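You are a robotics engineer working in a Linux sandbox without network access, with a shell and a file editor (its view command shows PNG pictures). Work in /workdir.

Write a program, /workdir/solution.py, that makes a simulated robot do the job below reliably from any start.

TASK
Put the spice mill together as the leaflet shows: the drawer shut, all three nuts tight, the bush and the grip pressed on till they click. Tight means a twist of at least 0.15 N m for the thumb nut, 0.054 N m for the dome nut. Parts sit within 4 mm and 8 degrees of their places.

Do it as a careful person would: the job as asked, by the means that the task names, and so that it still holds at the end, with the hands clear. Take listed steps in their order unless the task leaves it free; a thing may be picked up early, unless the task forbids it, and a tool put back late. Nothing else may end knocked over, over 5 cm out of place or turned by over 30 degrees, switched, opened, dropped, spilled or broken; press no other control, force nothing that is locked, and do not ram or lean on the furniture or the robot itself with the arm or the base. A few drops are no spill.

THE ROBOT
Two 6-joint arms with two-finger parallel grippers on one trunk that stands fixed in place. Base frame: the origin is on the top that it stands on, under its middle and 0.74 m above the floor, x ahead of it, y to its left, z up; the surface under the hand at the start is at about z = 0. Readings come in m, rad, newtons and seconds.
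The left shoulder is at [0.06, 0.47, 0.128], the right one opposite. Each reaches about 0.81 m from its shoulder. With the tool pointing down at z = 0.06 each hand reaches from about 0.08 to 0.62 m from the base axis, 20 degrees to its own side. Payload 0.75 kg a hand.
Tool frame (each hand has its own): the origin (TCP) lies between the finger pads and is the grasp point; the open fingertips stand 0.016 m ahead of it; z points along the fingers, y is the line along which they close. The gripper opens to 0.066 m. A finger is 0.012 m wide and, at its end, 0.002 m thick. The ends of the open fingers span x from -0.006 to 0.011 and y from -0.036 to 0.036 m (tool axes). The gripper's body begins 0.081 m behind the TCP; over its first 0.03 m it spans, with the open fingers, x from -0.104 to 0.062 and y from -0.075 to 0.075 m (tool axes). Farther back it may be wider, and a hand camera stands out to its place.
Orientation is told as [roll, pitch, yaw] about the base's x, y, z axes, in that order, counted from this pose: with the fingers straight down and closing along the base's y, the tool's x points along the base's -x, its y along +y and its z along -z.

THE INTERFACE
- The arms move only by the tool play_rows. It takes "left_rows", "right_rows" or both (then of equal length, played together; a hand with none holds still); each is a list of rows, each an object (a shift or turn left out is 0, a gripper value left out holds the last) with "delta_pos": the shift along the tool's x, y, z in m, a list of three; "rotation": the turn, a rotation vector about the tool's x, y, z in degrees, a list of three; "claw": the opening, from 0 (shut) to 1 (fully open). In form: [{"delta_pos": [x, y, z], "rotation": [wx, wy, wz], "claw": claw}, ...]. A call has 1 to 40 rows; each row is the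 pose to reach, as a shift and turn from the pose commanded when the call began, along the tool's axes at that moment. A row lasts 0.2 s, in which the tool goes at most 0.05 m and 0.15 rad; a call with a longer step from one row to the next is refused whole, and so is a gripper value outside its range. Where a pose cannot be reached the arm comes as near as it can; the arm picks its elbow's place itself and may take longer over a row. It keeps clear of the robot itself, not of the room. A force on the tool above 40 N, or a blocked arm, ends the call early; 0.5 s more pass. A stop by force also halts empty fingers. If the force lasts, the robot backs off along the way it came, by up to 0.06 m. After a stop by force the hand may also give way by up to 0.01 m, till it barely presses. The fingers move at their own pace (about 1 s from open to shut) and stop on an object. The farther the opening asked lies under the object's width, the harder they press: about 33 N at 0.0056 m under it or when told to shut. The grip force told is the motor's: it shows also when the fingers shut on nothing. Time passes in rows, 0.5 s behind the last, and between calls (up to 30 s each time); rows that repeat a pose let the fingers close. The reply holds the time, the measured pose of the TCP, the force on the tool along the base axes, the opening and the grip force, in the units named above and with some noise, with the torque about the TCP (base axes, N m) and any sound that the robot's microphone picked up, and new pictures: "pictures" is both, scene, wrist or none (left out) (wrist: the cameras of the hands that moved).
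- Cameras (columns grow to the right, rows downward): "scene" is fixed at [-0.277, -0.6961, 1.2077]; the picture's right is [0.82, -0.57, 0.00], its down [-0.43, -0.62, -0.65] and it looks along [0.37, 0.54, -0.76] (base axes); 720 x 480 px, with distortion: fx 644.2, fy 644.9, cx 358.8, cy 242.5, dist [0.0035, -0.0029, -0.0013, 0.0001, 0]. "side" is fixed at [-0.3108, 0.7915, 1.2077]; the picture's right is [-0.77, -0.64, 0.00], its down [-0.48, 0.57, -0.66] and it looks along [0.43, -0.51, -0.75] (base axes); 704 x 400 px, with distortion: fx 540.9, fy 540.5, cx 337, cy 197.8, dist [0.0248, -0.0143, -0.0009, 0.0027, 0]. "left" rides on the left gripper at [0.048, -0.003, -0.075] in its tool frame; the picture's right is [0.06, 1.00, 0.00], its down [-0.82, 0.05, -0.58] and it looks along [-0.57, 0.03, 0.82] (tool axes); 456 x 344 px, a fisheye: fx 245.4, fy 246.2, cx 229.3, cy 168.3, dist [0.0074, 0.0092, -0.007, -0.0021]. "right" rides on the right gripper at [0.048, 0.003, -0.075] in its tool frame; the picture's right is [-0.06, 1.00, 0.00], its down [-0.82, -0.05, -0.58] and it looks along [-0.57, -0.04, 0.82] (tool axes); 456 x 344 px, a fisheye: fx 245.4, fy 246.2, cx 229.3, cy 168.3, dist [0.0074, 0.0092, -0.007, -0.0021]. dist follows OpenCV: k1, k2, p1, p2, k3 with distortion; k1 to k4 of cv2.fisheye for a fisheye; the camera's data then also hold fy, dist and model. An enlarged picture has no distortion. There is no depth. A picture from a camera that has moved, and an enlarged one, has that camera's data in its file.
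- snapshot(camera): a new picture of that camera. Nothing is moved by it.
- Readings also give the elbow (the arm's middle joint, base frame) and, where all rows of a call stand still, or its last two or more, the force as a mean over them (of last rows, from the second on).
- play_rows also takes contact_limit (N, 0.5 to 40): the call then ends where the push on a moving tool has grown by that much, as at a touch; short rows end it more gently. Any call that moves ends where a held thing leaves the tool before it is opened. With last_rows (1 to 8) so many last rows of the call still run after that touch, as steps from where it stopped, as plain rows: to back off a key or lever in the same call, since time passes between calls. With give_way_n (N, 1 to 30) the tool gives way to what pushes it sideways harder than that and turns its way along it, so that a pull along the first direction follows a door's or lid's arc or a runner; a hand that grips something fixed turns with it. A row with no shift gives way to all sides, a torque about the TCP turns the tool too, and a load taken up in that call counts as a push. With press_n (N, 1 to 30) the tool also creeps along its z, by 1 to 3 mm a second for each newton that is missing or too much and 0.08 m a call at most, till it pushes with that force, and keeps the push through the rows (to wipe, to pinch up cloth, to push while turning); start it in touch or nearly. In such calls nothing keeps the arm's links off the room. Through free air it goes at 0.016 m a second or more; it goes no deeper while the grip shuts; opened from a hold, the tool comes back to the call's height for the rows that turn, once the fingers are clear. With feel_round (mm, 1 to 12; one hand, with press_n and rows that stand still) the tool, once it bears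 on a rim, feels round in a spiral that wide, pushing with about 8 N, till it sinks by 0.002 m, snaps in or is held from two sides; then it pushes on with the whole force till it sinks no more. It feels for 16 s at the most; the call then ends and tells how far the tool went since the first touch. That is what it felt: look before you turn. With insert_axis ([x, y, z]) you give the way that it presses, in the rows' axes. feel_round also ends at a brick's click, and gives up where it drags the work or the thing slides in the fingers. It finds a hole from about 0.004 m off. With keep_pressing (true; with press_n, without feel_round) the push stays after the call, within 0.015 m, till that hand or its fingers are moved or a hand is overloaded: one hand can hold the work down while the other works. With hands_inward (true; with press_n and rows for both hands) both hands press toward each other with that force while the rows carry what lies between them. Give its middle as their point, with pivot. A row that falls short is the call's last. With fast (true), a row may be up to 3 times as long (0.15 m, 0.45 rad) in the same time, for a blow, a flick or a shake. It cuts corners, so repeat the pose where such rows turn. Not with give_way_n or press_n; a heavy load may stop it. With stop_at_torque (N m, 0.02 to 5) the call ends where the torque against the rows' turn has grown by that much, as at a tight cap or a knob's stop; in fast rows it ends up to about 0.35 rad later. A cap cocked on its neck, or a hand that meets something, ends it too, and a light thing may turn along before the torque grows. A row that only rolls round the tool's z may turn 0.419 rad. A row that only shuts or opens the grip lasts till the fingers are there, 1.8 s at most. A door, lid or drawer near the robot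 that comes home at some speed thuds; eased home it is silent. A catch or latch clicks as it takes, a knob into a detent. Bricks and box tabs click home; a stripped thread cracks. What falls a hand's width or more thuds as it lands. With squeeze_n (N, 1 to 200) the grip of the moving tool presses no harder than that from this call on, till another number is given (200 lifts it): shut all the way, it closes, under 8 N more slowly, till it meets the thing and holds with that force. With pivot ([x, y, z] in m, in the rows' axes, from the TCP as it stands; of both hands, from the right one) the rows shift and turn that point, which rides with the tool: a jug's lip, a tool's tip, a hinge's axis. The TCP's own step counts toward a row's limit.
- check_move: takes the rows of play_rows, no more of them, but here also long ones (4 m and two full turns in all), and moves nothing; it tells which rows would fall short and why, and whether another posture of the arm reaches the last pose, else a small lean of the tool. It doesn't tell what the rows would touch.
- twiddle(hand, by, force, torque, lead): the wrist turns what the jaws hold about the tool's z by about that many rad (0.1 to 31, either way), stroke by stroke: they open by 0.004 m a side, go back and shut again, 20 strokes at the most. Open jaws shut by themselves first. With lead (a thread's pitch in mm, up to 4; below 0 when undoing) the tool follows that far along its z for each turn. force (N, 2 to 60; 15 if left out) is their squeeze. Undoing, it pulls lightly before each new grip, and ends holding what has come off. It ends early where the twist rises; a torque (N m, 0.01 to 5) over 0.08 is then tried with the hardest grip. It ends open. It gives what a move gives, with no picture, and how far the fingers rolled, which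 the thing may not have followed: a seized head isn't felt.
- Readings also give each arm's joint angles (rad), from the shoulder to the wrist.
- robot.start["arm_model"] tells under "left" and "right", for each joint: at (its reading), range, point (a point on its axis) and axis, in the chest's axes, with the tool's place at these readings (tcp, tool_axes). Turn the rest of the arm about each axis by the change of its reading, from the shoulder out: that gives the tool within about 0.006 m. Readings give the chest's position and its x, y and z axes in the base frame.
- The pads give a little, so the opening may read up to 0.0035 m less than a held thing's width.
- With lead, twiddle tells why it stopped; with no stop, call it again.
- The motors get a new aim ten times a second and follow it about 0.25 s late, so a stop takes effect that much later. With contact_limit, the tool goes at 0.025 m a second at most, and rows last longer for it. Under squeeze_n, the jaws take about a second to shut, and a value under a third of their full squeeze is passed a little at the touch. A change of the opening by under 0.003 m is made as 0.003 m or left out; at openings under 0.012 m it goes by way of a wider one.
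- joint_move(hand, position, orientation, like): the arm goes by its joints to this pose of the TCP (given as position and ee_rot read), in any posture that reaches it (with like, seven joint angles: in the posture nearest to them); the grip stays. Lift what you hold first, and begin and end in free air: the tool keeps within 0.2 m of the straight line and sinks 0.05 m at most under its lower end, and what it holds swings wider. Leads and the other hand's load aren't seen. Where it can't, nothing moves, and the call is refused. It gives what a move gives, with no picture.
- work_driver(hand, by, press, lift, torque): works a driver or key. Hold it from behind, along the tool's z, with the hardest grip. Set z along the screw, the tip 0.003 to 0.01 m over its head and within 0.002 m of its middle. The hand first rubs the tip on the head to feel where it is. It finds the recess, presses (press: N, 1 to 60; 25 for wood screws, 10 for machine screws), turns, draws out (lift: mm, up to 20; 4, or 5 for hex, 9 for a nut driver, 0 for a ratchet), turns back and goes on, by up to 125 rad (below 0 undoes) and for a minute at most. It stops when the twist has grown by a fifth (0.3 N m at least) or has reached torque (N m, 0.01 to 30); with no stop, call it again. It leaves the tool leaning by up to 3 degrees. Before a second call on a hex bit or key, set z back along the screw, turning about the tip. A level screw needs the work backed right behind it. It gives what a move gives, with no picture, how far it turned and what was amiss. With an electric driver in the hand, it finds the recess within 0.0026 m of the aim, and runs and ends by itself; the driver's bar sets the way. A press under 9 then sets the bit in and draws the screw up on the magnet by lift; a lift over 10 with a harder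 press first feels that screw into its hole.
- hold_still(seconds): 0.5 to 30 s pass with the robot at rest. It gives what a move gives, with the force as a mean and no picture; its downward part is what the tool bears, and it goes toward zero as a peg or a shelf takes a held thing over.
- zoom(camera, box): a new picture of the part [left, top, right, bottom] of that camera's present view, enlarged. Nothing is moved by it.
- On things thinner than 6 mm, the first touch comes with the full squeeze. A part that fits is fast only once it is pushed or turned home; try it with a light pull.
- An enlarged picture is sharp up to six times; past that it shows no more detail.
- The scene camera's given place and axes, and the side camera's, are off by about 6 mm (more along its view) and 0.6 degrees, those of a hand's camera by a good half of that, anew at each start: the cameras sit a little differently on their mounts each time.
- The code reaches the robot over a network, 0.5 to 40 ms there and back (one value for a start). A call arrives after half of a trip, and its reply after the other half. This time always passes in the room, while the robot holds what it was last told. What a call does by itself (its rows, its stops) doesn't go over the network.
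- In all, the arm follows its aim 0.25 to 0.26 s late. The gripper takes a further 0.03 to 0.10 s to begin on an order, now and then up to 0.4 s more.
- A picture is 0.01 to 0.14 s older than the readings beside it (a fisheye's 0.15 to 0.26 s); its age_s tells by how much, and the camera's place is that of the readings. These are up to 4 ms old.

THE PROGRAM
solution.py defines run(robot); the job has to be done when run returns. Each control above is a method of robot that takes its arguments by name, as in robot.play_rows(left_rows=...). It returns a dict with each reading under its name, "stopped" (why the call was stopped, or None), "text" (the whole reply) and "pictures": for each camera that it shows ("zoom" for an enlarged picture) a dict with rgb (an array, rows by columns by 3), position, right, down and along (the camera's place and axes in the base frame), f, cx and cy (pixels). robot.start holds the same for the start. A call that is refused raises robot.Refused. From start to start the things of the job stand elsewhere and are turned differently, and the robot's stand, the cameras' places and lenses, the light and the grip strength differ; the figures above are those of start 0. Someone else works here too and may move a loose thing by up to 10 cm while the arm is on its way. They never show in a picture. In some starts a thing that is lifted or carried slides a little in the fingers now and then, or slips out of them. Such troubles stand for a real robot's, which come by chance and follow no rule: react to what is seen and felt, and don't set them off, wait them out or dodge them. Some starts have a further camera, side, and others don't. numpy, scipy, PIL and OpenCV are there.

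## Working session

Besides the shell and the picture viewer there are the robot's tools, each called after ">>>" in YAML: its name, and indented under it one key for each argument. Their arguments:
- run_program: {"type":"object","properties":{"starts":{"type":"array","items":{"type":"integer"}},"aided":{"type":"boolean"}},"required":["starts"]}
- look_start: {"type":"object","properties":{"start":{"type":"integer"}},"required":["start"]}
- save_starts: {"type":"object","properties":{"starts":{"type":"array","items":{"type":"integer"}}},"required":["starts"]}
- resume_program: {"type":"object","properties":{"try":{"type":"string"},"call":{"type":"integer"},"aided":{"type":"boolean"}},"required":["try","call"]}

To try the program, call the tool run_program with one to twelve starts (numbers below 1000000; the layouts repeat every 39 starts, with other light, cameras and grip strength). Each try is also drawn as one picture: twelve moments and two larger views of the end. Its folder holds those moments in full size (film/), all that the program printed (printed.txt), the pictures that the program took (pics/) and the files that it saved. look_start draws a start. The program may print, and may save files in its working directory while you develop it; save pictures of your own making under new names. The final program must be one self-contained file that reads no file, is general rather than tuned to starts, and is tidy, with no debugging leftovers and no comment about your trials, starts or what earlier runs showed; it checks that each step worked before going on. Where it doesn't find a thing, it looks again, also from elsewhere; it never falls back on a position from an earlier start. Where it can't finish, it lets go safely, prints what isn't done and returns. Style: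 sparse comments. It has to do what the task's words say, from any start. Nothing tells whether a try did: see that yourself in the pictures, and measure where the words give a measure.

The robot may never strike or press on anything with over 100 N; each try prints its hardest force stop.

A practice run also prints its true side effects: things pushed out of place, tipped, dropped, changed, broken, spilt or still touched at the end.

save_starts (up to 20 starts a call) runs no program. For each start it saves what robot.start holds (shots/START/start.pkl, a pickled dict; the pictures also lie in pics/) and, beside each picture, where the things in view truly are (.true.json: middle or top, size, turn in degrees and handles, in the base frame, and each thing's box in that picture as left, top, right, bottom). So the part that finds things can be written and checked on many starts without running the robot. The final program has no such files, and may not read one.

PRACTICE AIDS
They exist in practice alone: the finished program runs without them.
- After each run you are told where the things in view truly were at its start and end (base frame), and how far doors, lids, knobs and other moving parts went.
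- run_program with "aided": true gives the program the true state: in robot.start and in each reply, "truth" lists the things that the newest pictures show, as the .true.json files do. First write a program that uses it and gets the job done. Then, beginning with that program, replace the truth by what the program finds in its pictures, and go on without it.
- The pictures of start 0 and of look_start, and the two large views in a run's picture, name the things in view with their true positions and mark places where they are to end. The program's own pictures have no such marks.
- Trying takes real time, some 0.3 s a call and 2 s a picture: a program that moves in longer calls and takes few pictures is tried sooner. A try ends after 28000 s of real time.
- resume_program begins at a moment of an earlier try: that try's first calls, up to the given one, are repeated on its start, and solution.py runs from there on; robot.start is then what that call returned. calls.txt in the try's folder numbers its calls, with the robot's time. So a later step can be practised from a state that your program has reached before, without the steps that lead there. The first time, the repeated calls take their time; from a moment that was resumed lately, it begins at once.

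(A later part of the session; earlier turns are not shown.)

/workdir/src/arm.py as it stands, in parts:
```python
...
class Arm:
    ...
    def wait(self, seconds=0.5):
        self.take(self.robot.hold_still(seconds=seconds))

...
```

>>> run_program:
  starts: [249,251,252,255,257,259,260,262,263,265,271,272]
  aided: false

```text
start 249: the program ran to its end; ended at 2308 s after 1493 calls; force stops 0; side effects: none; picture: runs/046_start249/film.png
truly, at the start (base frame, m): mill drawer middle [0.107, 0.14, 0.021], turned 108.0 degrees; grinding spindle middle [0.303, 0.357, 0.01], turned -129.0 degrees; grinding ring middle [0.083, 0.246, 0.01], turned 120.0 degrees; brass hopper middle [0.492, 0.33, 0.018], turned 92.0 degrees; mill bridge middle [0.425, 0.46, 0.006], turned 109.0 degrees; spacer middle [0.446, -0.159, 0.006], turned 38.0 degrees; notched collar middle [0.311, -0.335, 0.005], turned 41.0 degrees; mill crank middle [0.368, -0.169, 0.012], turned 118.0 degrees; thumb nut middle [0.463, 0.034, 0.007], turned 158.0 degrees; thumb nut middle [0.32, -0.414, 0.007], turned 116.0 degrees; nylon bush middle [0.152, -0.235, 0.009], turned 155.0 degrees; dome nut middle [0.3, -0.203, 0.01], turned -41.0 degrees; crank grip middle [0.162, -0.15, 0.013], turned -34.0 degrees; spindle block middle [0.445, 0.2, 0.011], turned -90.0 degrees; leaflet middle [0.666, -0.093, 0.133], turned -77.0 degrees
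truly, at the end (base frame, m): mill drawer middle [0.313, -0.001, 0.033], turned -90.0 degrees; grinding spindle middle [0.335, 0.0, 0.125], turned -92.0 degrees; grinding ring middle [0.336, 0.0, 0.097], turned -149.0 degrees; brass hopper middle [0.337, -0.001, 0.112], turned -67.0 degrees; mill bridge middle [0.335, 0.001, 0.137], turned 90.0 degrees; spacer middle [0.335, 0.0, 0.157], turned 56.0 degrees; notched collar middle [0.335, 0.0, 0.167], turned -25.0 degrees; mill crank middle [0.375, 0.0, 0.18], turned -1.0 degrees; thumb nut middle [0.335, 0.062, 0.147], turned -87.0 degrees; thumb nut middle [0.335, -0.062, 0.147], turned -85.0 degrees; nylon bush middle [0.335, 0.001, 0.143], turned 59.0 degrees; dome nut middle [0.335, 0.0, 0.197], turned 154.0 degrees; crank grip middle [0.162, -0.15, 0.013], turned -34.0 degrees; spindle block middle [0.445, 0.2, 0.011], turned -90.0 degrees
Stopped: the dome nut was not found. Not done: dome nut, grip, press grip, aim crank, withdraw.

start 251: the program ran to its end; ended at 1337 s after 902 calls; force stops 0; side effects: none; picture: runs/046_start251/film.png
truly, at the start (base frame, m): mill drawer middle [0.149, 0.052, 0.021], turned -161.0 degrees; grinding spindle middle [0.409, -0.025, 0.011], turned -124.0 degrees; grinding ring middle [0.43, 0.105, 0.01], turned -158.0 degrees; brass hopper middle [0.01, 0.269, 0.018], turned -8.0 degrees; mill bridge middle [0.208, 0.454, 0.006], turned -56.0 degrees; spacer middle [0.293, -0.11, 0.006], turned 129.0 degrees; notched collar middle [0.25, -0.298, 0.005], turned 158.0 degrees; mill crank middle [0.082, -0.178, 0.012], turned 150.0 degrees; thumb nut middle [0.446, 0.004, 0.007], turned -69.0 degrees; thumb nut middle [0.318, 0.181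, 0.007], turned -15.0 degrees; nylon bush middle [0.25, -0.22, 0.009], turned 172.0 degrees; dome nut middle [0.172, -0.097, 0.01], turned 35.0 degrees; crank grip middle [0.352, -0.141, 0.013], turned 24.0 degrees; spindle block middle [0.395, 0.25, 0.011], turned -90.0 degrees; leaflet middle [0.613, -0.017, 0.133], turned -79.0 degrees
truly, at the end (base frame, m): mill drawer middle [0.263, 0.051, 0.033], turned -90.0 degrees; grinding spindle middle [0.285, 0.049, 0.125], turned -179.0 degrees; grinding ring middle [0.285, 0.049, 0.097], turned -174.0 degrees; brass hopper middle [0.285, 0.049, 0.112], turned -139.0 degrees; mill bridge middle [0.285, 0.049, 0.137], turned 90.0 degrees; spacer middle [0.284, 0.049, 0.157], turned 24.0 degrees; notched collar middle [0.285, 0.049, 0.167], turned 87.0 degrees; mill crank middle [0.285, 0.009, 0.181], turned -89.0 degrees; thumb nut middle [0.285, -0.012, 0.147], turned 30.0 degrees; thumb nut middle [0.285, 0.112, 0.147], turned 116.0 degrees; nylon bush middle [0.285, 0.049, 0.143], turned 93.0 degrees; dome nut middle [0.284, 0.048, 0.193], turned 4.0 degrees; crank grip middle [0.286, -0.033, 0.193], turned -29.0 degrees; spindle block middle [0.395, 0.25, 0.011], turned -90.0 degrees
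The spice mill is together.

start 252: the program ran to its end; ended at 1252 s after 833 calls; force stops 0; side effects: none; picture: runs/046_start252/film.png
truly, at the start (base frame, m): mill drawer middle [0.153, -0.035, 0.021], turned -147.0 degrees; grinding spindle middle [0.486, -0.208, 0.01], turned -159.0 degrees; grinding ring middle [0.476, 0.261, 0.01], turned 163.0 degrees; brass hopper middle [0.235, 0.105, 0.018], turned -134.0 degrees; mill bridge middle [0.146, 0.331, 0.006], turned -162.0 degrees; spacer middle [0.386, -0.225, 0.006], turned 94.0 degrees; notched collar middle [0.373, -0.289, 0.005], turned 49.0 degrees; mill crank middle [0.151, -0.289, 0.012], turned -84.0 degrees; thumb nut middle [0.501, -0.324, 0.007], turned -95.0 degrees; thumb nut middle [0.481, -0.062, 0.007], turned -111.0 degrees; nylon bush middle [0.371, -0.484, 0.009], turned 18.0 degrees; dome nut middle [0.448, -0.119, 0.01], turned 177.0 degrees; crank grip middle [0.32, -0.399, 0.013], turned -73.0 degrees; split peas jar middle [0.715, 0.55, 0.09], turned -85.0 degrees; leaflet middle [0.673, -0.067, 0.133], turned -86.0 degrees
truly, at the end (base frame, m): mill drawer middle [0.313, -0.099, 0.033], turned -90.0 degrees; grinding spindle middle [0.335, -0.101, 0.125], turned 91.0 degrees; grinding ring middle [0.335, -0.101, 0.097], turned -149.0 degrees; brass hopper middle [0.333, -0.101, 0.112], turned 150.0 degrees; mill bridge middle [0.335, -0.101, 0.137], turned -90.0 degrees; spacer middle [0.335, -0.101, 0.157], turned 110.0 degrees; notched collar middle [0.335, -0.102, 0.167], turned 66.0 degrees; mill crank middle [0.336, -0.141, 0.181], turned -89.0 degrees; thumb nut middle [0.335, -0.162, 0.147], turned 88.0 degrees; thumb nut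 middle [0.335, -0.038, 0.147], turned 47.0 degrees; nylon bush middle [0.335, -0.101, 0.143], turned 74.0 degrees; dome nut middle [0.336, -0.102, 0.193], turned -51.0 degrees; crank grip middle [0.337, -0.183, 0.193], turned -36.0 degrees
The spice mill is together.

start 255: the program ran to its end; ended at 1411 s after 945 calls; force stops 0; side effects: none; picture: runs/046_start255/film.png
truly, at the start (base frame, m): mill drawer middle [0.226, 0.25, 0.021], turned 14.0 degrees; grinding spindle middle [0.545, 0.464, 0.01], turned -12.0 degrees; grinding ring middle [0.239, 0.435, 0.01], turned -20.0 degrees; brass hopper middle [0.097, 0.25, 0.018], turned -166.0 degrees; mill bridge middle [0.409, 0.437, 0.006], turned 26.0 degrees; spacer middle [0.383, -0.264, 0.006], turned 79.0 degrees; notched collar middle [0.223, -0.055, 0.005], turned -120.0 degrees; mill crank middle [0.164, 0.126, 0.012], turned -154.0 degrees; thumb nut middle [0.459, 0.043, 0.007], turned -5.0 degrees; thumb nut middle [0.074, -0.125, 0.007], turned -20.0 degrees; nylon bush middle [0.375, -0.021, 0.009], turned -148.0 degrees; dome nut middle [0.516, -0.227, 0.01], turned 67.0 degrees; crank grip middle [0.368, -0.152, 0.013], turned -129.0 degrees; spindle block middle [0.445, 0.3, 0.011], turned -90.0 degrees; leaflet middle [0.654, 0.045, 0.133], turned -80.0 degrees
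truly, at the end (base frame, m): mill drawer middle [0.312, 0.1, 0.033], turned -90.0 degrees; grinding spindle middle [0.335, 0.099, 0.125], turned 90.0 degrees; grinding ring middle [0.335, 0.1, 0.097], turned 10.0 degrees; brass hopper middle [0.335, 0.1, 0.112], turned 45.0 degrees; mill bridge middle [0.335, 0.099, 0.137], turned -90.0 degrees; spacer middle [0.336, 0.099, 0.157], turned 25.0 degrees; notched collar middle [0.336, 0.098, 0.167], turned -118.0 degrees; mill crank middle [0.336, 0.059, 0.181], turned -90.0 degrees; thumb nut middle [0.335, 0.162, 0.147], turned 130.0 degrees; thumb nut middle [0.335, 0.038, 0.147], turned 147.0 degrees; nylon bush middle [0.336, 0.099, 0.143], turned 129.0 degrees; dome nut middle [0.336, 0.098, 0.193], turned 132.0 degrees; crank grip middle [0.336, 0.017, 0.192], turned 139.0 degrees; spindle block middle [0.445, 0.3, 0.011], turned -90.0 degrees
The spice mill is together.

start 257: the program ran to its end; ended at 1349 s after 907 calls; force stops 0; side effects: none; picture: runs/046_start257/film.png
truly, at the start (base frame, m): mill drawer middle [0.241, 0.412, 0.021], turned 173.0 degrees; grinding spindle middle [0.207, 0.175, 0.01], turned 46.0 degrees; grinding ring middle [0.491, -0.127, 0.01], turned 125.0 degrees; brass hopper middle [0.53, 0.235, 0.018], turned 90.0 degrees; mill bridge middle [0.102, 0.029, 0.006], turned -92.0 degrees; spacer middle [0.199, -0.105, 0.006], turned -176.0 degrees; notched collar middle [0.113, -0.228, 0.005], turned 179.0 degrees; mill crank middle [0.307, -0.301, 0.012], turned 101.0 degrees; thumb nut middle [0.167, -0.041, 0.007], turned -178.0 degrees; thumb nut middle [0.044, -0.255, 0.007], turned -8.0 degrees; nylon bush middle [0.391, -0.336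, 0.009], turned -155.0 degrees; dome nut middle [0.285, -0.385, 0.01], turned -156.0 degrees; crank grip middle [0.493, -0.308, 0.013], turned -89.0 degrees; spindle block middle [0.445, 0.1, 0.011], turned -90.0 degrees; leaflet middle [0.652, -0.153, 0.133], turned -89.0 degrees
truly, at the end (base frame, m): mill drawer middle [0.313, -0.099, 0.033], turned -90.0 degrees; grinding spindle middle [0.335, -0.099, 0.125], turned -86.0 degrees; grinding ring middle [0.335, -0.099, 0.097], turned 148.0 degrees; brass hopper middle [0.335, -0.099, 0.112], turned -31.0 degrees; mill bridge middle [0.335, -0.099, 0.137], turned -90.0 degrees; spacer middle [0.335, -0.099, 0.157], turned 176.0 degrees; notched collar middle [0.334, -0.099, 0.167], turned 107.0 degrees; mill crank middle [0.335, -0.138, 0.182], turned -90.0 degrees; thumb nut middle [0.335, -0.038, 0.147], turned 18.0 degrees; thumb nut middle [0.335, -0.162, 0.147], turned 176.0 degrees; nylon bush middle [0.335, -0.099, 0.143], turned -119.0 degrees; dome nut middle [0.335, -0.099, 0.193], turned -90.0 degrees; crank grip middle [0.334, -0.18, 0.194], turned 99.0 degrees
The spice mill is together.

start 259: the program ran to its end; ended at 1384 s after 938 calls; force stops 0; side effects: none; picture: runs/046_start259/film.png
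truly, at the start (base frame, m): mill drawer middle [0.246, 0.181, 0.021], turned -1.0 degrees; grinding spindle middle [0.062, 0.184, 0.01], turned 5.0 degrees; grinding ring middle [0.095, 0.001, 0.01], turned 176.0 degrees; brass hopper middle [0.238, 0.34, 0.018], turned 65.0 degrees; mill bridge middle [0.007, 0.216, 0.006], turned 89.0 degrees; spacer middle [0.175, -0.129, 0.006], turned 5.0 degrees; notched collar middle [0.233, -0.378, 0.005], turned -109.0 degrees; mill crank middle [0.118, -0.227, 0.012], turned 138.0 degrees; thumb nut middle [0.125, 0.069, 0.007], turned -9.0 degrees; thumb nut middle [0.313, -0.218, 0.007], turned 172.0 degrees; nylon bush middle [0.238, -0.28, 0.009], turned 19.0 degrees; dome nut middle [0.418, -0.205, 0.01], turned 142.0 degrees; crank grip middle [0.374, -0.126, 0.013], turned 91.0 degrees; spindle block middle [0.345, 0.2, 0.011], turned -90.0 degrees; leaflet middle [0.578, -0.054, 0.133], turned -92.0 degrees
truly, at the end (base frame, m): mill drawer middle [0.213, -0.001, 0.033], turned -90.0 degrees; grinding spindle middle [0.235, 0.001, 0.126], turned -90.0 degrees; grinding ring middle [0.235, -0.001, 0.097], turned 112.0 degrees; brass hopper middle [0.234, -0.001, 0.112], turned -118.0 degrees; mill bridge middle [0.235, 0.0, 0.137], turned 90.0 degrees; spacer middle [0.235, 0.0, 0.157], turned -15.0 degrees; notched collar middle [0.234, 0.001, 0.167], turned -55.0 degrees; mill crank middle [0.235, -0.038, 0.182], turned -90.0 degrees; thumb nut middle [0.235, 0.062, 0.147], turned 24.0 degrees; nylon bush middle [0.235, 0.0, 0.143], turned 49.0 degrees; dome nut middle [0.235, 0.001, 0.193], turned -107.0 degrees; crank grip middle [0.235, -0.08, 0.194], turned -14.0 degrees; spindle block middle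 [0.345, 0.2, 0.011], turned -90.0 degrees; split peas jar middle [0.615, 0.65, 0.09], turned -85.0 degrees; oregano jar middle [0.625, -0.56, 0.046], turned -76.0 degrees
The spice mill is together.

start 260: the program ran to its end; ended at 1483 s after 974 calls; force stops 0; side effects: none; picture: runs/046_start260/film.png
truly, at the start (base frame, m): mill drawer middle [0.18, 0.279, 0.021], turned 146.0 degrees; grinding spindle middle [0.067, 0.266, 0.01], turned 23.0 degrees; grinding ring middle [0.408, 0.587, 0.01], turned -12.0 degrees; brass hopper middle [0.454, 0.15, 0.018], turned 42.0 degrees; mill bridge middle [0.514, 0.447, 0.006], turned 40.0 degrees; spacer middle [0.28, 0.244, 0.006], turned -5.0 degrees; notched collar middle [0.265, -0.081, 0.005], turned -36.0 degrees; mill crank middle [0.362, -0.133, 0.012], turned 137.0 degrees; thumb nut middle [0.232, 0.068, 0.007], turned 50.0 degrees; thumb nut middle [0.079, 0.044, 0.007], turned 96.0 degrees; nylon bush middle [0.239, -0.213, 0.009], turned -125.0 degrees; dome nut middle [0.196, 0.118, 0.01], turned 24.0 degrees; crank grip middle [0.178, -0.277, 0.013], turned -146.0 degrees; spindle block middle [0.445, 0.3, 0.011], turned -90.0 degrees; leaflet middle [0.658, 0.052, 0.133], turned -82.0 degrees
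truly, at the end (base frame, m): mill drawer middle [0.313, 0.099, 0.033], turned -90.0 degrees; grinding spindle middle [0.335, 0.099, 0.125], turned 89.0 degrees; grinding ring middle [0.335, 0.099, 0.097], turned 150.0 degrees; brass hopper middle [0.336, 0.098, 0.112], turned 91.0 degrees; mill bridge middle [0.335, 0.099, 0.137], turned -90.0 degrees; spacer middle [0.335, 0.099, 0.156], turned -66.0 degrees; notched collar middle [0.335, 0.099, 0.167], turned -48.0 degrees; mill crank middle [0.335, 0.059, 0.181], turned -91.0 degrees; thumb nut middle [0.335, 0.038, 0.147], turned 5.0 degrees; thumb nut middle [0.335, 0.162, 0.147], turned -157.0 degrees; nylon bush middle [0.335, 0.099, 0.143], turned -168.0 degrees; dome nut middle [0.335, 0.098, 0.193], turned 99.0 degrees; crank grip middle [0.335, 0.017, 0.193], turned -70.0 degrees; spindle block middle [0.445, 0.3, 0.011], turned -90.0 degrees
The spice mill is together.

start 262: the program ran to its end; ended at 1464 s after 959 calls; force stops 0; side effects: none; picture: runs/046_start262/film.png
truly, at the start (base frame, m): mill drawer middle [0.214, 0.427, 0.021], turned -7.0 degrees; grinding spindle middle [0.393, 0.332, 0.01], turned -46.0 degrees; grinding ring middle [0.117, 0.289, 0.01], turned -124.0 degrees; brass hopper middle [0.582, 0.392, 0.018], turned 157.0 degrees; mill bridge middle [0.324, 0.614, 0.006], turned -88.0 degrees; spacer middle [0.333, -0.151, 0.006], turned 8.0 degrees; notched collar middle [0.27, -0.195, 0.005], turned 123.0 degrees; mill crank middle [0.463, -0.165, 0.012], turned 9.0 degrees; thumb nut middle [0.436, -0.078, 0.007], turned 26.0 degrees; thumb nut middle [0.229, -0.305, 0.007], turned 149.0 degrees; nylon bush middle [0.158, 0.17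, 0.009], turned -79.0 degrees; dome nut middle [0.362, 0.217, 0.01], turned 15.0 degrees; crank grip middle [0.284, -0.12, 0.013], turned -43.0 degrees; spindle block middle [0.445, 0.3, 0.011], turned -90.0 degrees; leaflet middle [0.658, 0.026, 0.133], turned -97.0 degrees
truly, at the end (base frame, m): mill drawer middle [0.313, 0.099, 0.033], turned -90.0 degrees; grinding spindle middle [0.336, 0.1, 0.126], turned 179.0 degrees; grinding ring middle [0.334, 0.1, 0.097], turned -34.0 degrees; brass hopper middle [0.333, 0.101, 0.112], turned 55.0 degrees; mill bridge middle [0.336, 0.1, 0.137], turned 90.0 degrees; spacer middle [0.336, 0.1, 0.157], turned -51.0 degrees; notched collar middle [0.336, 0.1, 0.167], turned 143.0 degrees; mill crank middle [0.335, 0.061, 0.181], turned -91.0 degrees; thumb nut middle [0.335, 0.162, 0.147], turned 132.0 degrees; thumb nut middle [0.335, 0.038, 0.147], turned 120.0 degrees; nylon bush middle [0.336, 0.1, 0.143], turned -55.0 degrees; dome nut middle [0.336, 0.1, 0.193], turned -172.0 degrees; crank grip middle [0.335, 0.019, 0.194], turned 154.0 degrees; spindle block middle [0.445, 0.3, 0.011], turned -90.0 degrees
The spice mill is together.

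start 263: the program ran to its end; ended at 1760 s after 1103 calls; force stops 0; side effects: none; picture: runs/046_start263/film.png
truly, at the start (base frame, m): mill drawer middle [0.116, -0.013, 0.021], turned 10.0 degrees; grinding spindle middle [0.271, 0.133, 0.01], turned -21.0 degrees; grinding ring middle [0.236, 0.205, 0.01], turned 5.0 degrees; brass hopper middle [0.536, 0.367, 0.018], turned 165.0 degrees; mill bridge middle [0.263, 0.336, 0.006], turned 25.0 degrees; spacer middle [0.427, -0.155, 0.006], turned 155.0 degrees; notched collar middle [0.507, 0.059, 0.005], turned -98.0 degrees; mill crank middle [0.269, -0.293, 0.012], turned -74.0 degrees; thumb nut middle [0.263, -0.486, 0.007], turned -116.0 degrees; thumb nut middle [0.372, -0.219, 0.007], turned 177.0 degrees; nylon bush middle [0.367, 0.178, 0.009], turned -95.0 degrees; dome nut middle [0.482, -0.036, 0.01], turned -111.0 degrees; crank grip middle [0.438, -0.316, 0.013], turned -67.0 degrees; spindle block middle [0.445, 0.2, 0.011], turned -90.0 degrees; leaflet middle [0.669, 0.07, 0.133], turned -83.0 degrees
truly, at the end (base frame, m): mill drawer middle [0.313, -0.001, 0.033], turned -90.0 degrees; grinding spindle middle [0.336, 0.0, 0.125], turned 90.0 degrees; grinding ring middle [0.335, 0.001, 0.097], turned 74.0 degrees; brass hopper middle [0.336, 0.001, 0.112], turned 75.0 degrees; mill bridge middle [0.336, 0.0, 0.137], turned 90.0 degrees; spacer middle [0.336, -0.001, 0.157], turned 169.0 degrees; notched collar middle [0.336, -0.001, 0.167], turned -126.0 degrees; mill crank middle [0.335, -0.041, 0.181], turned -92.0 degrees; thumb nut middle [0.335, -0.062, 0.147], turned 72.0 degrees; thumb nut middle [0.335, 0.062, 0.147], turned -93.0 degrees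; nylon bush middle [0.336, 0.0, 0.143], turned -133.0 degrees; dome nut middle [0.337, -0.001, 0.193], turned 112.0 degrees; crank grip middle [0.334, -0.082, 0.193], turned 97.0 degrees; spindle block middle [0.445, 0.2, 0.011], turned -90.0 degrees
The spice mill is together.

start 265: the program ran to its end; ended at 1263 s after 851 calls; force stops 0; side effects: none; picture: runs/046_start265/film.png
truly, at the start (base frame, m): mill drawer middle [0.163, -0.036, 0.021], turned 127.0 degrees; grinding spindle middle [0.473, -0.013, 0.01], turned -114.0 degrees; grinding ring middle [0.105, 0.161, 0.01], turned -20.0 degrees; brass hopper middle [0.297, 0.186, 0.018], turned 10.0 degrees; mill bridge middle [0.308, 0.375, 0.006], turned 112.0 degrees; spacer middle [0.446, -0.166, 0.006], turned 177.0 degrees; notched collar middle [0.328, -0.242, 0.005], turned -59.0 degrees; mill crank middle [0.352, -0.436, 0.012], turned 75.0 degrees; thumb nut middle [0.398, -0.231, 0.007], turned -97.0 degrees; thumb nut middle [0.371, 0.031, 0.007], turned -170.0 degrees; nylon bush middle [0.5, -0.156, 0.009], turned 75.0 degrees; dome nut middle [0.455, -0.218, 0.01], turned -26.0 degrees; crank grip middle [0.113, -0.237, 0.013], turned -46.0 degrees; spindle block middle [0.445, 0.1, 0.011], turned -90.0 degrees; leaflet middle [0.678, -0.12, 0.133], turned -92.0 degrees
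truly, at the end (base frame, m): mill drawer middle [0.313, -0.099, 0.033], turned -90.0 degrees; grinding spindle middle [0.335, -0.101, 0.125], turned -90.0 degrees; grinding ring middle [0.334, -0.1, 0.097], turned -32.0 degrees; brass hopper middle [0.335, -0.099, 0.112], turned -24.0 degrees; mill bridge middle [0.335, -0.101, 0.137], turned 90.0 degrees; spacer middle [0.335, -0.101, 0.157], turned -157.0 degrees; notched collar middle [0.335, -0.102, 0.167], turned -55.0 degrees; mill crank middle [0.335, -0.141, 0.181], turned -90.0 degrees; thumb nut middle [0.335, -0.162, 0.147], turned 72.0 degrees; thumb nut middle [0.335, -0.038, 0.147], turned 74.0 degrees; nylon bush middle [0.335, -0.101, 0.143], turned 95.0 degrees; dome nut middle [0.336, -0.102, 0.193], turned -9.0 degrees; crank grip middle [0.335, -0.183, 0.193], turned 113.0 degrees
The spice mill is together.

start 271: the program ran to its end; ended at 1516 s after 1003 calls; force stops 0; side effects: none; picture: runs/046_start271/film.png
truly, at the start (base frame, m): mill drawer middle [0.142, 0.209, 0.021], turned 58.0 degrees; grinding spindle middle [0.165, -0.071, 0.01], turned -172.0 degrees; grinding ring middle [0.342, 0.399, 0.01], turned 44.0 degrees; brass hopper middle [0.302, 0.152, 0.018], turned -179.0 degrees; mill bridge middle [0.131, 0.336, 0.006], turned 17.0 degrees; spacer middle [0.098, -0.08, 0.006], turned -80.0 degrees; notched collar middle [0.255, -0.325, 0.005], turned -53.0 degrees; mill crank middle [0.247, -0.47, 0.012], turned 174.0 degrees; thumb nut middle [0.223, 0.116, 0.007], turned -173.0 degrees; thumb nut middle [0.064, -0.24, 0.007], turned 21.0 degrees; nylon bush middle [0.288, -0.219, 0.009], turned -35.0 degrees; dome nut middle [0.359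, -0.254, 0.01], turned 165.0 degrees; crank grip middle [0.296, -0.394, 0.013], turned 31.0 degrees; leaflet middle [0.601, -0.15, 0.133], turned -100.0 degrees
truly, at the end (base frame, m): mill drawer middle [0.263, -0.051, 0.033], turned -90.0 degrees; grinding spindle middle [0.285, -0.051, 0.125], turned 90.0 degrees; grinding ring middle [0.285, -0.05, 0.097], turned -106.0 degrees; brass hopper middle [0.286, -0.05, 0.112], turned -27.0 degrees; mill bridge middle [0.285, -0.051, 0.137], turned 90.0 degrees; spacer middle [0.286, -0.051, 0.157], turned -112.0 degrees; notched collar middle [0.285, -0.052, 0.167], turned 1.0 degrees; mill crank middle [0.285, -0.091, 0.181], turned -90.0 degrees; thumb nut middle [0.285, 0.012, 0.147], turned -114.0 degrees; thumb nut middle [0.285, -0.112, 0.147], turned -64.0 degrees; nylon bush middle [0.285, -0.051, 0.143], turned -14.0 degrees; dome nut middle [0.286, -0.052, 0.193], turned -141.0 degrees; crank grip middle [0.285, -0.133, 0.193], turned -52.0 degrees; spindle block middle [0.395, 0.15, 0.011], turned -90.0 degrees
The spice mill is together.

start 272: the program ran to its end; ended at 1502 s after 992 calls; force stops 0; side effects: none; picture: runs/046_start272/film.png
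truly, at the start (base frame, m): mill drawer middle [0.319, 0.318, 0.021], turned -89.0 degrees; grinding spindle middle [0.331, -0.077, 0.01], turned 129.0 degrees; grinding ring middle [0.219, 0.208, 0.01], turned -170.0 degrees; brass hopper middle [0.489, 0.071, 0.018], turned -178.0 degrees; mill bridge middle [0.558, 0.424, 0.006], turned 120.0 degrees; spacer middle [0.349, -0.293, 0.006], turned 35.0 degrees; notched collar middle [0.299, -0.194, 0.005], turned -110.0 degrees; mill crank middle [0.163, 0.097, 0.012], turned -2.0 degrees; thumb nut middle [0.487, -0.086, 0.007], turned -68.0 degrees; thumb nut middle [0.367, -0.349, 0.007], turned -114.0 degrees; nylon bush middle [0.18, -0.035, 0.009], turned -167.0 degrees; dome nut middle [0.185, -0.139, 0.01], turned 152.0 degrees; crank grip middle [0.091, 0.026, 0.013], turned 120.0 degrees; spindle block middle [0.445, 0.3, 0.011], turned -90.0 degrees; leaflet middle [0.676, 0.055, 0.133], turned -92.0 degrees
truly, at the end (base frame, m): mill drawer middle [0.313, 0.099, 0.033], turned -90.0 degrees; grinding spindle middle [0.335, 0.1, 0.125], turned 90.0 degrees; grinding ring middle [0.335, 0.099, 0.097], turned 85.0 degrees; brass hopper middle [0.336, 0.098, 0.112], turned -148.0 degrees; mill bridge middle [0.335, 0.099, 0.137], turned 89.0 degrees; spacer middle [0.335, 0.1, 0.157], turned 2.0 degrees; notched collar middle [0.335, 0.099, 0.167], turned 177.0 degrees; mill crank middle [0.335, 0.06, 0.181], turned -89.0 degrees; thumb nut middle [0.335, 0.162, 0.147], turned -100.0 degrees; thumb nut middle [0.335, 0.038, 0.147], turned -43.0 degrees; nylon bush middle [0.335, 0.099, 0.143], turned -128.0 degrees; dome nut middle [0.335, 0.099, 0.193], turned -175.0 degrees; crank grip middle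 [0.335, 0.018, 0.193], turned -79.0 degrees; spindle block middle [0.445, 0.3, 0.011], turned -90.0 degrees
The spice mill is together.
```

```bash
cd /workdir && md5sum solution.py && ls runs/046_start249 runs/046_start249/film runs/046_start259/film && ls runs/046_start249/pics | wc -l && wc -l runs/046_start249/calls.txt && head -3 runs/046_start249/calls.txt | cut -c1-300
```

```text
2da40163377aea0afa4c0273951d0cf4  solution.py
runs/046_start249:
calls.txt
film
film.png
pics
printed.txt
solution.py

runs/046_start249/film:
00_0s.png
01_50s.png
02_131s.png
03_211s.png
04_329s.png
05_514s.png
06_784s.png
07_966s.png
08_1192s.png
09_1472s.png
10_2029s.png
11_2308s.png

runs/046_start259/film:
00_0s.png
01_35s.png
02_86s.png
03_128s.png
04_211s.png
05_324s.png
06_498s.png
07_685s.png
08_849s.png
09_1000s.png
10_1242s.png
11_1384s.png
670
1493 runs/046_start249/calls.txt
1 0.8 s joint_move
2 1.5 s joint_move
3 4.1 s play_rows
```

View /workdir/runs/046_start259/film.png

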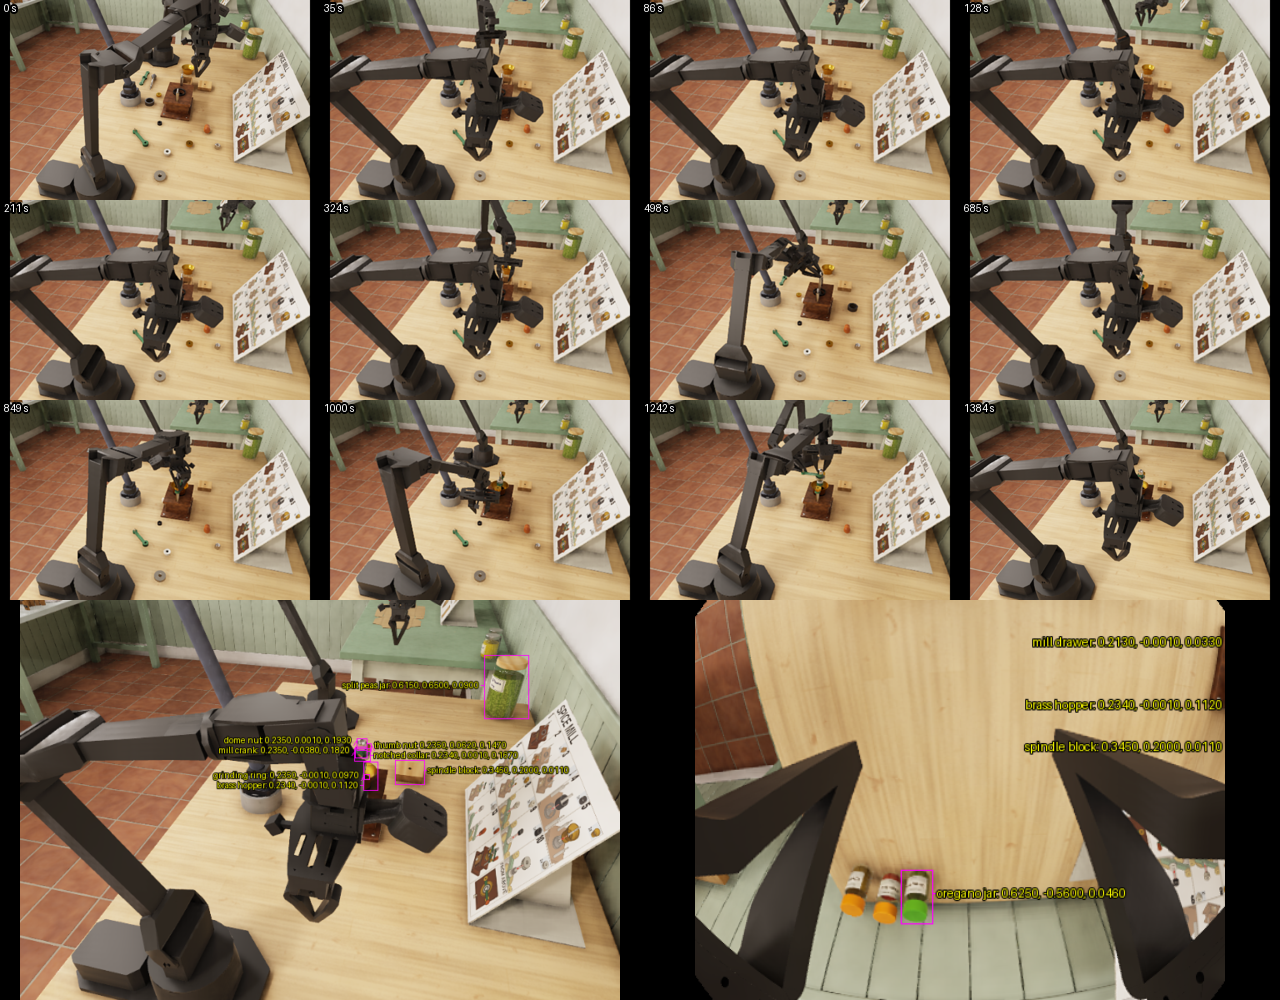

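View /workdir/runs/046_start249/film.png

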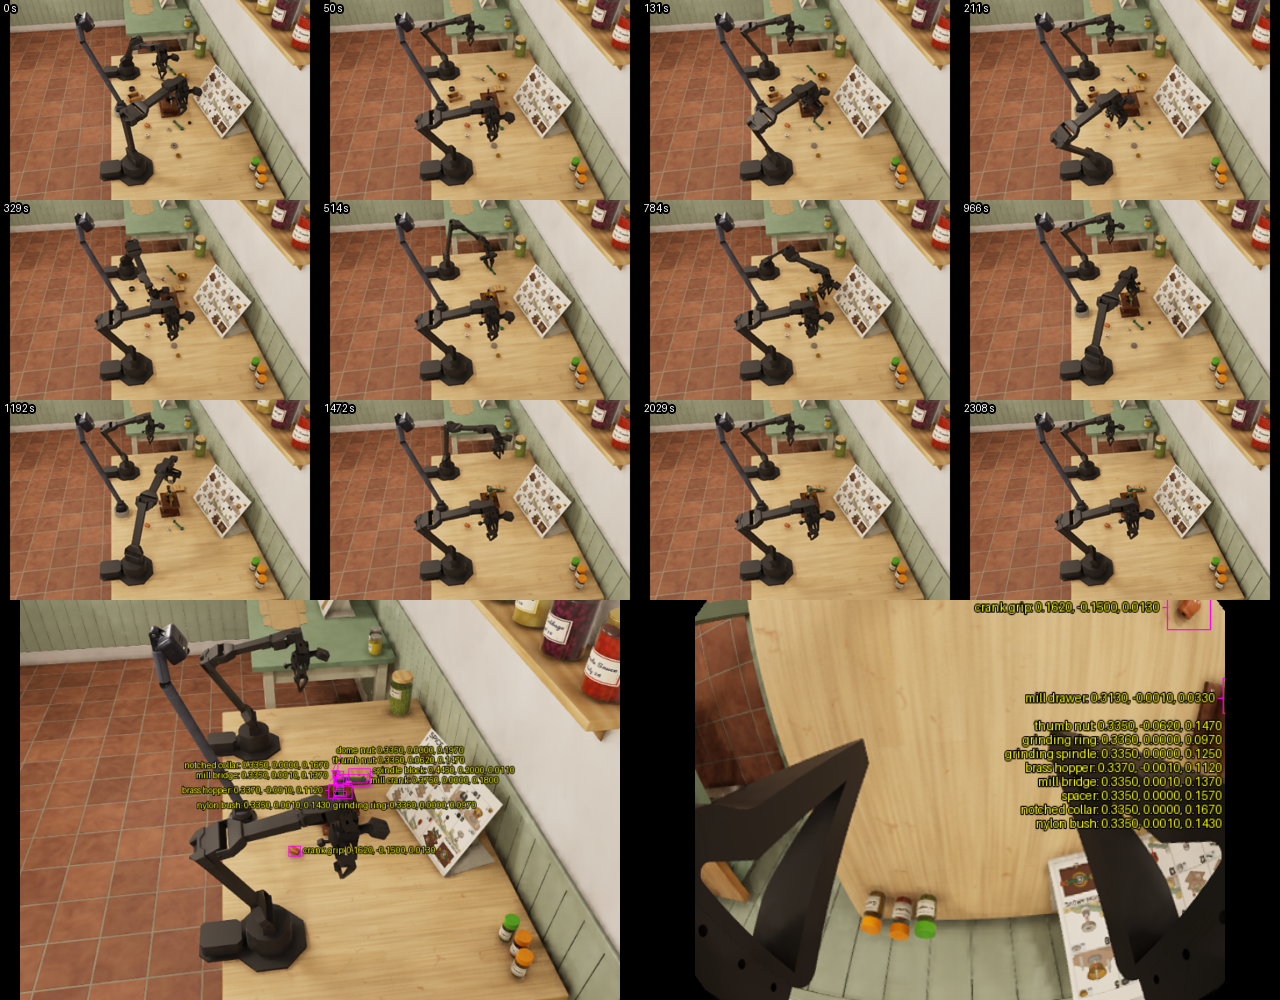

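```bash
cd /workdir && ls runs/046_start259/pics | grep png | tail -8; echo; awk '$2>1180 && $2<1420' runs/046_start249/calls.txt | awk '{printf "%s:%s:%s ", $1,$2,$4} END{print ""}' | sed 's/play_rows/P/g; s/hold_still/H/g; s/joint_move/J/g'; ls runs/046_start249/pics | grep png | sed -n '125,175p' | tr '\n' ' '; cat mont.py
```

```text
859_zoom.png
927_zoom.png
930_zoom.png
943_zoom.png
945_zoom.png
972_zoom.png
987_zoom.png
998_zoom.png

846:1180.3:H 847:1180.3:zoom 848:1181.5:P 849:1182.6:P 850:1183.3:P 851:1184.2:P 852:1185.2:P 853:1186.8:P 854:1188.2:P 855:1192.1:P 856:1193.2:H 857:1193.2:zoom 858:1195.4:H 859:1195.4:zoom 860:1196.7:P 861:1197.4:P 862:1198.3:P 863:1199.2:P 864:1200.2:P 865:1201.1:P 866:1202.0:P 867:1203.0:P 868:1203.9:P 869:1204.8:P 870:1205.8:P 871:1206.7:P 872:1207.6:P 873:1208.3:P 874:1209.1:P 875:1209.8:P 876:1210.5:P 877:1211.2:P 878:1212.0:P 879:1212.7:P 880:1213.4:P 881:1214.3:P 882:1215.9:P 883:1220.1:P 884:1221.0:P 885:1222.0:H 886:1222.0:zoom 887:1223.9:P 888:1224.8:P 889:1225.8:P 890:1226.7:P 891:1227.6:P 892:1228.5:P 893:1229.5:P 894:1230.4:P 895:1231.3:P 896:1232.5:P 897:1234.0:P 898:1237.8:P 899:1238.8:H 900:1238.9:zoom 901:1241.7:H 902:1241.7:zoom 903:1242.9:P 904:1243.7:P 905:1244.6:P 906:1245.5:P 907:1246.5:P 908:1247.4:P 909:1248.3:P 910:1249.2:P 911:1250.2:P 912:1250.9:P 913:1251.6:P 914:1252.3:P 915:1253.1:P 916:1253.8:P 917:1254.5:P 918:1255.2:P 919:1256.7:P 920:1258.1:P 921:1273.5:P 922:1274.6:P 923:1275.6:H 924:1275.7:zoom 925:1277.0:P 926:1278.0:P 927:1278.9:P 928:1279.8:P 929:1280.5:P 930:1281.5:P 931:1282.4:P 932:1283.3:P 933:1284.2:P 934:1285.2:P 935:1286.1:P 936:1287.0:P 937:1287.9:P 938:1289.1:P 939:1290.6:P 940:1294.5:P 941:1295.5:H 942:1295.5:zoom 943:1297.5:H 944:1297.5:zoom 945:1299.1:P 946:1307.9:P 947:1309.0:P 948:1310.0:P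 949:1310.9:P 950:1311.8:P 951:1312.7:P 952:1313.7:P 953:1314.6:P 954:1316.9:P 955:1317.6:P 956:1318.5:P 957:1319.4:P 958:1320.3:P 959:1321.3:P 960:1322.2:P 961:1323.1:P 962:1324.0:P 963:1324.8:P 964:1325.5:P 965:1326.2:P 966:1327.0:P 967:1334.7:P 968:1335.4:P 969:1343.3:P 970:1344.0:P 971:1346.5:P 972:1347.2:P 973:1350.9:P 974:1351.8:P 975:1352.8:P 976:1353.7:P 977:1354.6:P 978:1355.5:P 979:1356.5:P 980:1360.4:P 981:1363.9:P 982:1364.8:P 983:1365.9:P 984:1370.0:P 985:1373.5:P 986:1374.5:P 987:1375.5:P 988:1376.4:P 989:1377.3:P 990:1382.0:P 991:1382.8:J 992:1383.5:P 993:1384.4:P 994:1386.4:P 995:1387.1:P 996:1388.0:P 997:1389.5:P 998:1397.0:P 999:1401.4:P 1000:1402.9:P 1001:1403.9:H 1002:1403.9:snapshot 1003:1406.8:H 1004:1406.8:zoom 1005:1409.7:H 1006:1409.7:zoom 1007:1413.8:H 1008:1413.8:zoom 1009:1418.0:P 1010:1419.0:H 1011:1419.0:snapshot 
1271_zoom.png 1273_zoom.png 1277_right.png 1279_zoom.png 127_zoom.png 1281_zoom.png 1284_right.png 1288_left.png 1291_left.png 1293_zoom.png 1295_zoom.png 1299_right.png 129_zoom.png 1302_zoom.png 1304_zoom.png 1307_right.png 1309_zoom.png 1313_left.png 1315_zoom.png 1317_zoom.png 1319_zoom.png 1322_left.png 1324_zoom.png 1326_zoom.png 1329_left.png 132_zoom.png 1331_zoom.png 1334_left.png 1336_zoom.png 1338_zoom.png 1341_left.png 1343_zoom.png 1345_zoom.png 1349_right.png 134_zoom.png 1351_zoom.png 1355_right.png 1357_zoom.png 1359_zoom.png 1363_left.png 1365_zoom.png 1367_zoom.png 1369_zoom.png 136_zoom.png 1372_left.png 1374_zoom.png 1376_zoom.png 1378_zoom.png 1380_zoom.png 1384_right.png 1386_zoom.png import sys
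from PIL import Image, ImageDraw
def mont(files,out,cols=3,scale=1.0,label=True):
    ims=[Image.open(f).convert('RGB') if isinstance(f,str) else Image.fromarray(f) for f in files]
    if scale!=1: ims=[i.resize((int(i.width*scale),int(i.height*scale)),Image.LANCZOS) for i in ims]
    w=max(i.width for i in ims); h=max(i.height for i in ims)
    cols=min(cols,len(ims))
    W=Image.new('RGB',(w*cols,h*((len(ims)+cols-1)//cols)))
    d=ImageDraw.Draw(W)
    for k,i in enumerate(ims):
        W.paste(i,((k%cols)*w,(k//cols)*h))
        if label: d.text(((k%cols)*w+3,(k//cols)*h+3),files[k].split('/')[-1] if isinstance(files[k],str) else str(k),fill=(255,0,255))
    W.save(out)
if __name__=='__main__':
    mont(sys.argv[4:],sys.argv[1],int(sys.argv[2]),float(sys.argv[3]))
```

```bash
cd /workdir && P=runs/046_start259/pics; ls $P | grep png | sort -n | tail -9 | tr '\n' ' '; python3 mont.py v/m259.png 3 0.85 $(ls $P | grep png | sort -n | tail -9 | sed "s#^#$P/#"); P=runs/046_start249/pics; ls $P | grep png | sort -n | awk -F_ '$1>=920 && $1<=1030' | tr '\n' ' '; python3 mont.py v/m249.png 3 0.85 $(ls $P | grep png | sort -n | awk -F_ '$1>=920 && $1<=1012' | head -9 | sed "s#^#$P/#")
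```

```text
857_zoom.png 859_zoom.png 927_zoom.png 930_zoom.png 943_zoom.png 945_zoom.png 972_zoom.png 987_zoom.png 998_zoom.png 946_zoom.png 960_zoom.png 962_zoom.png 985_zoom.png 1003_zoom.png 1005_zoom.png 
```

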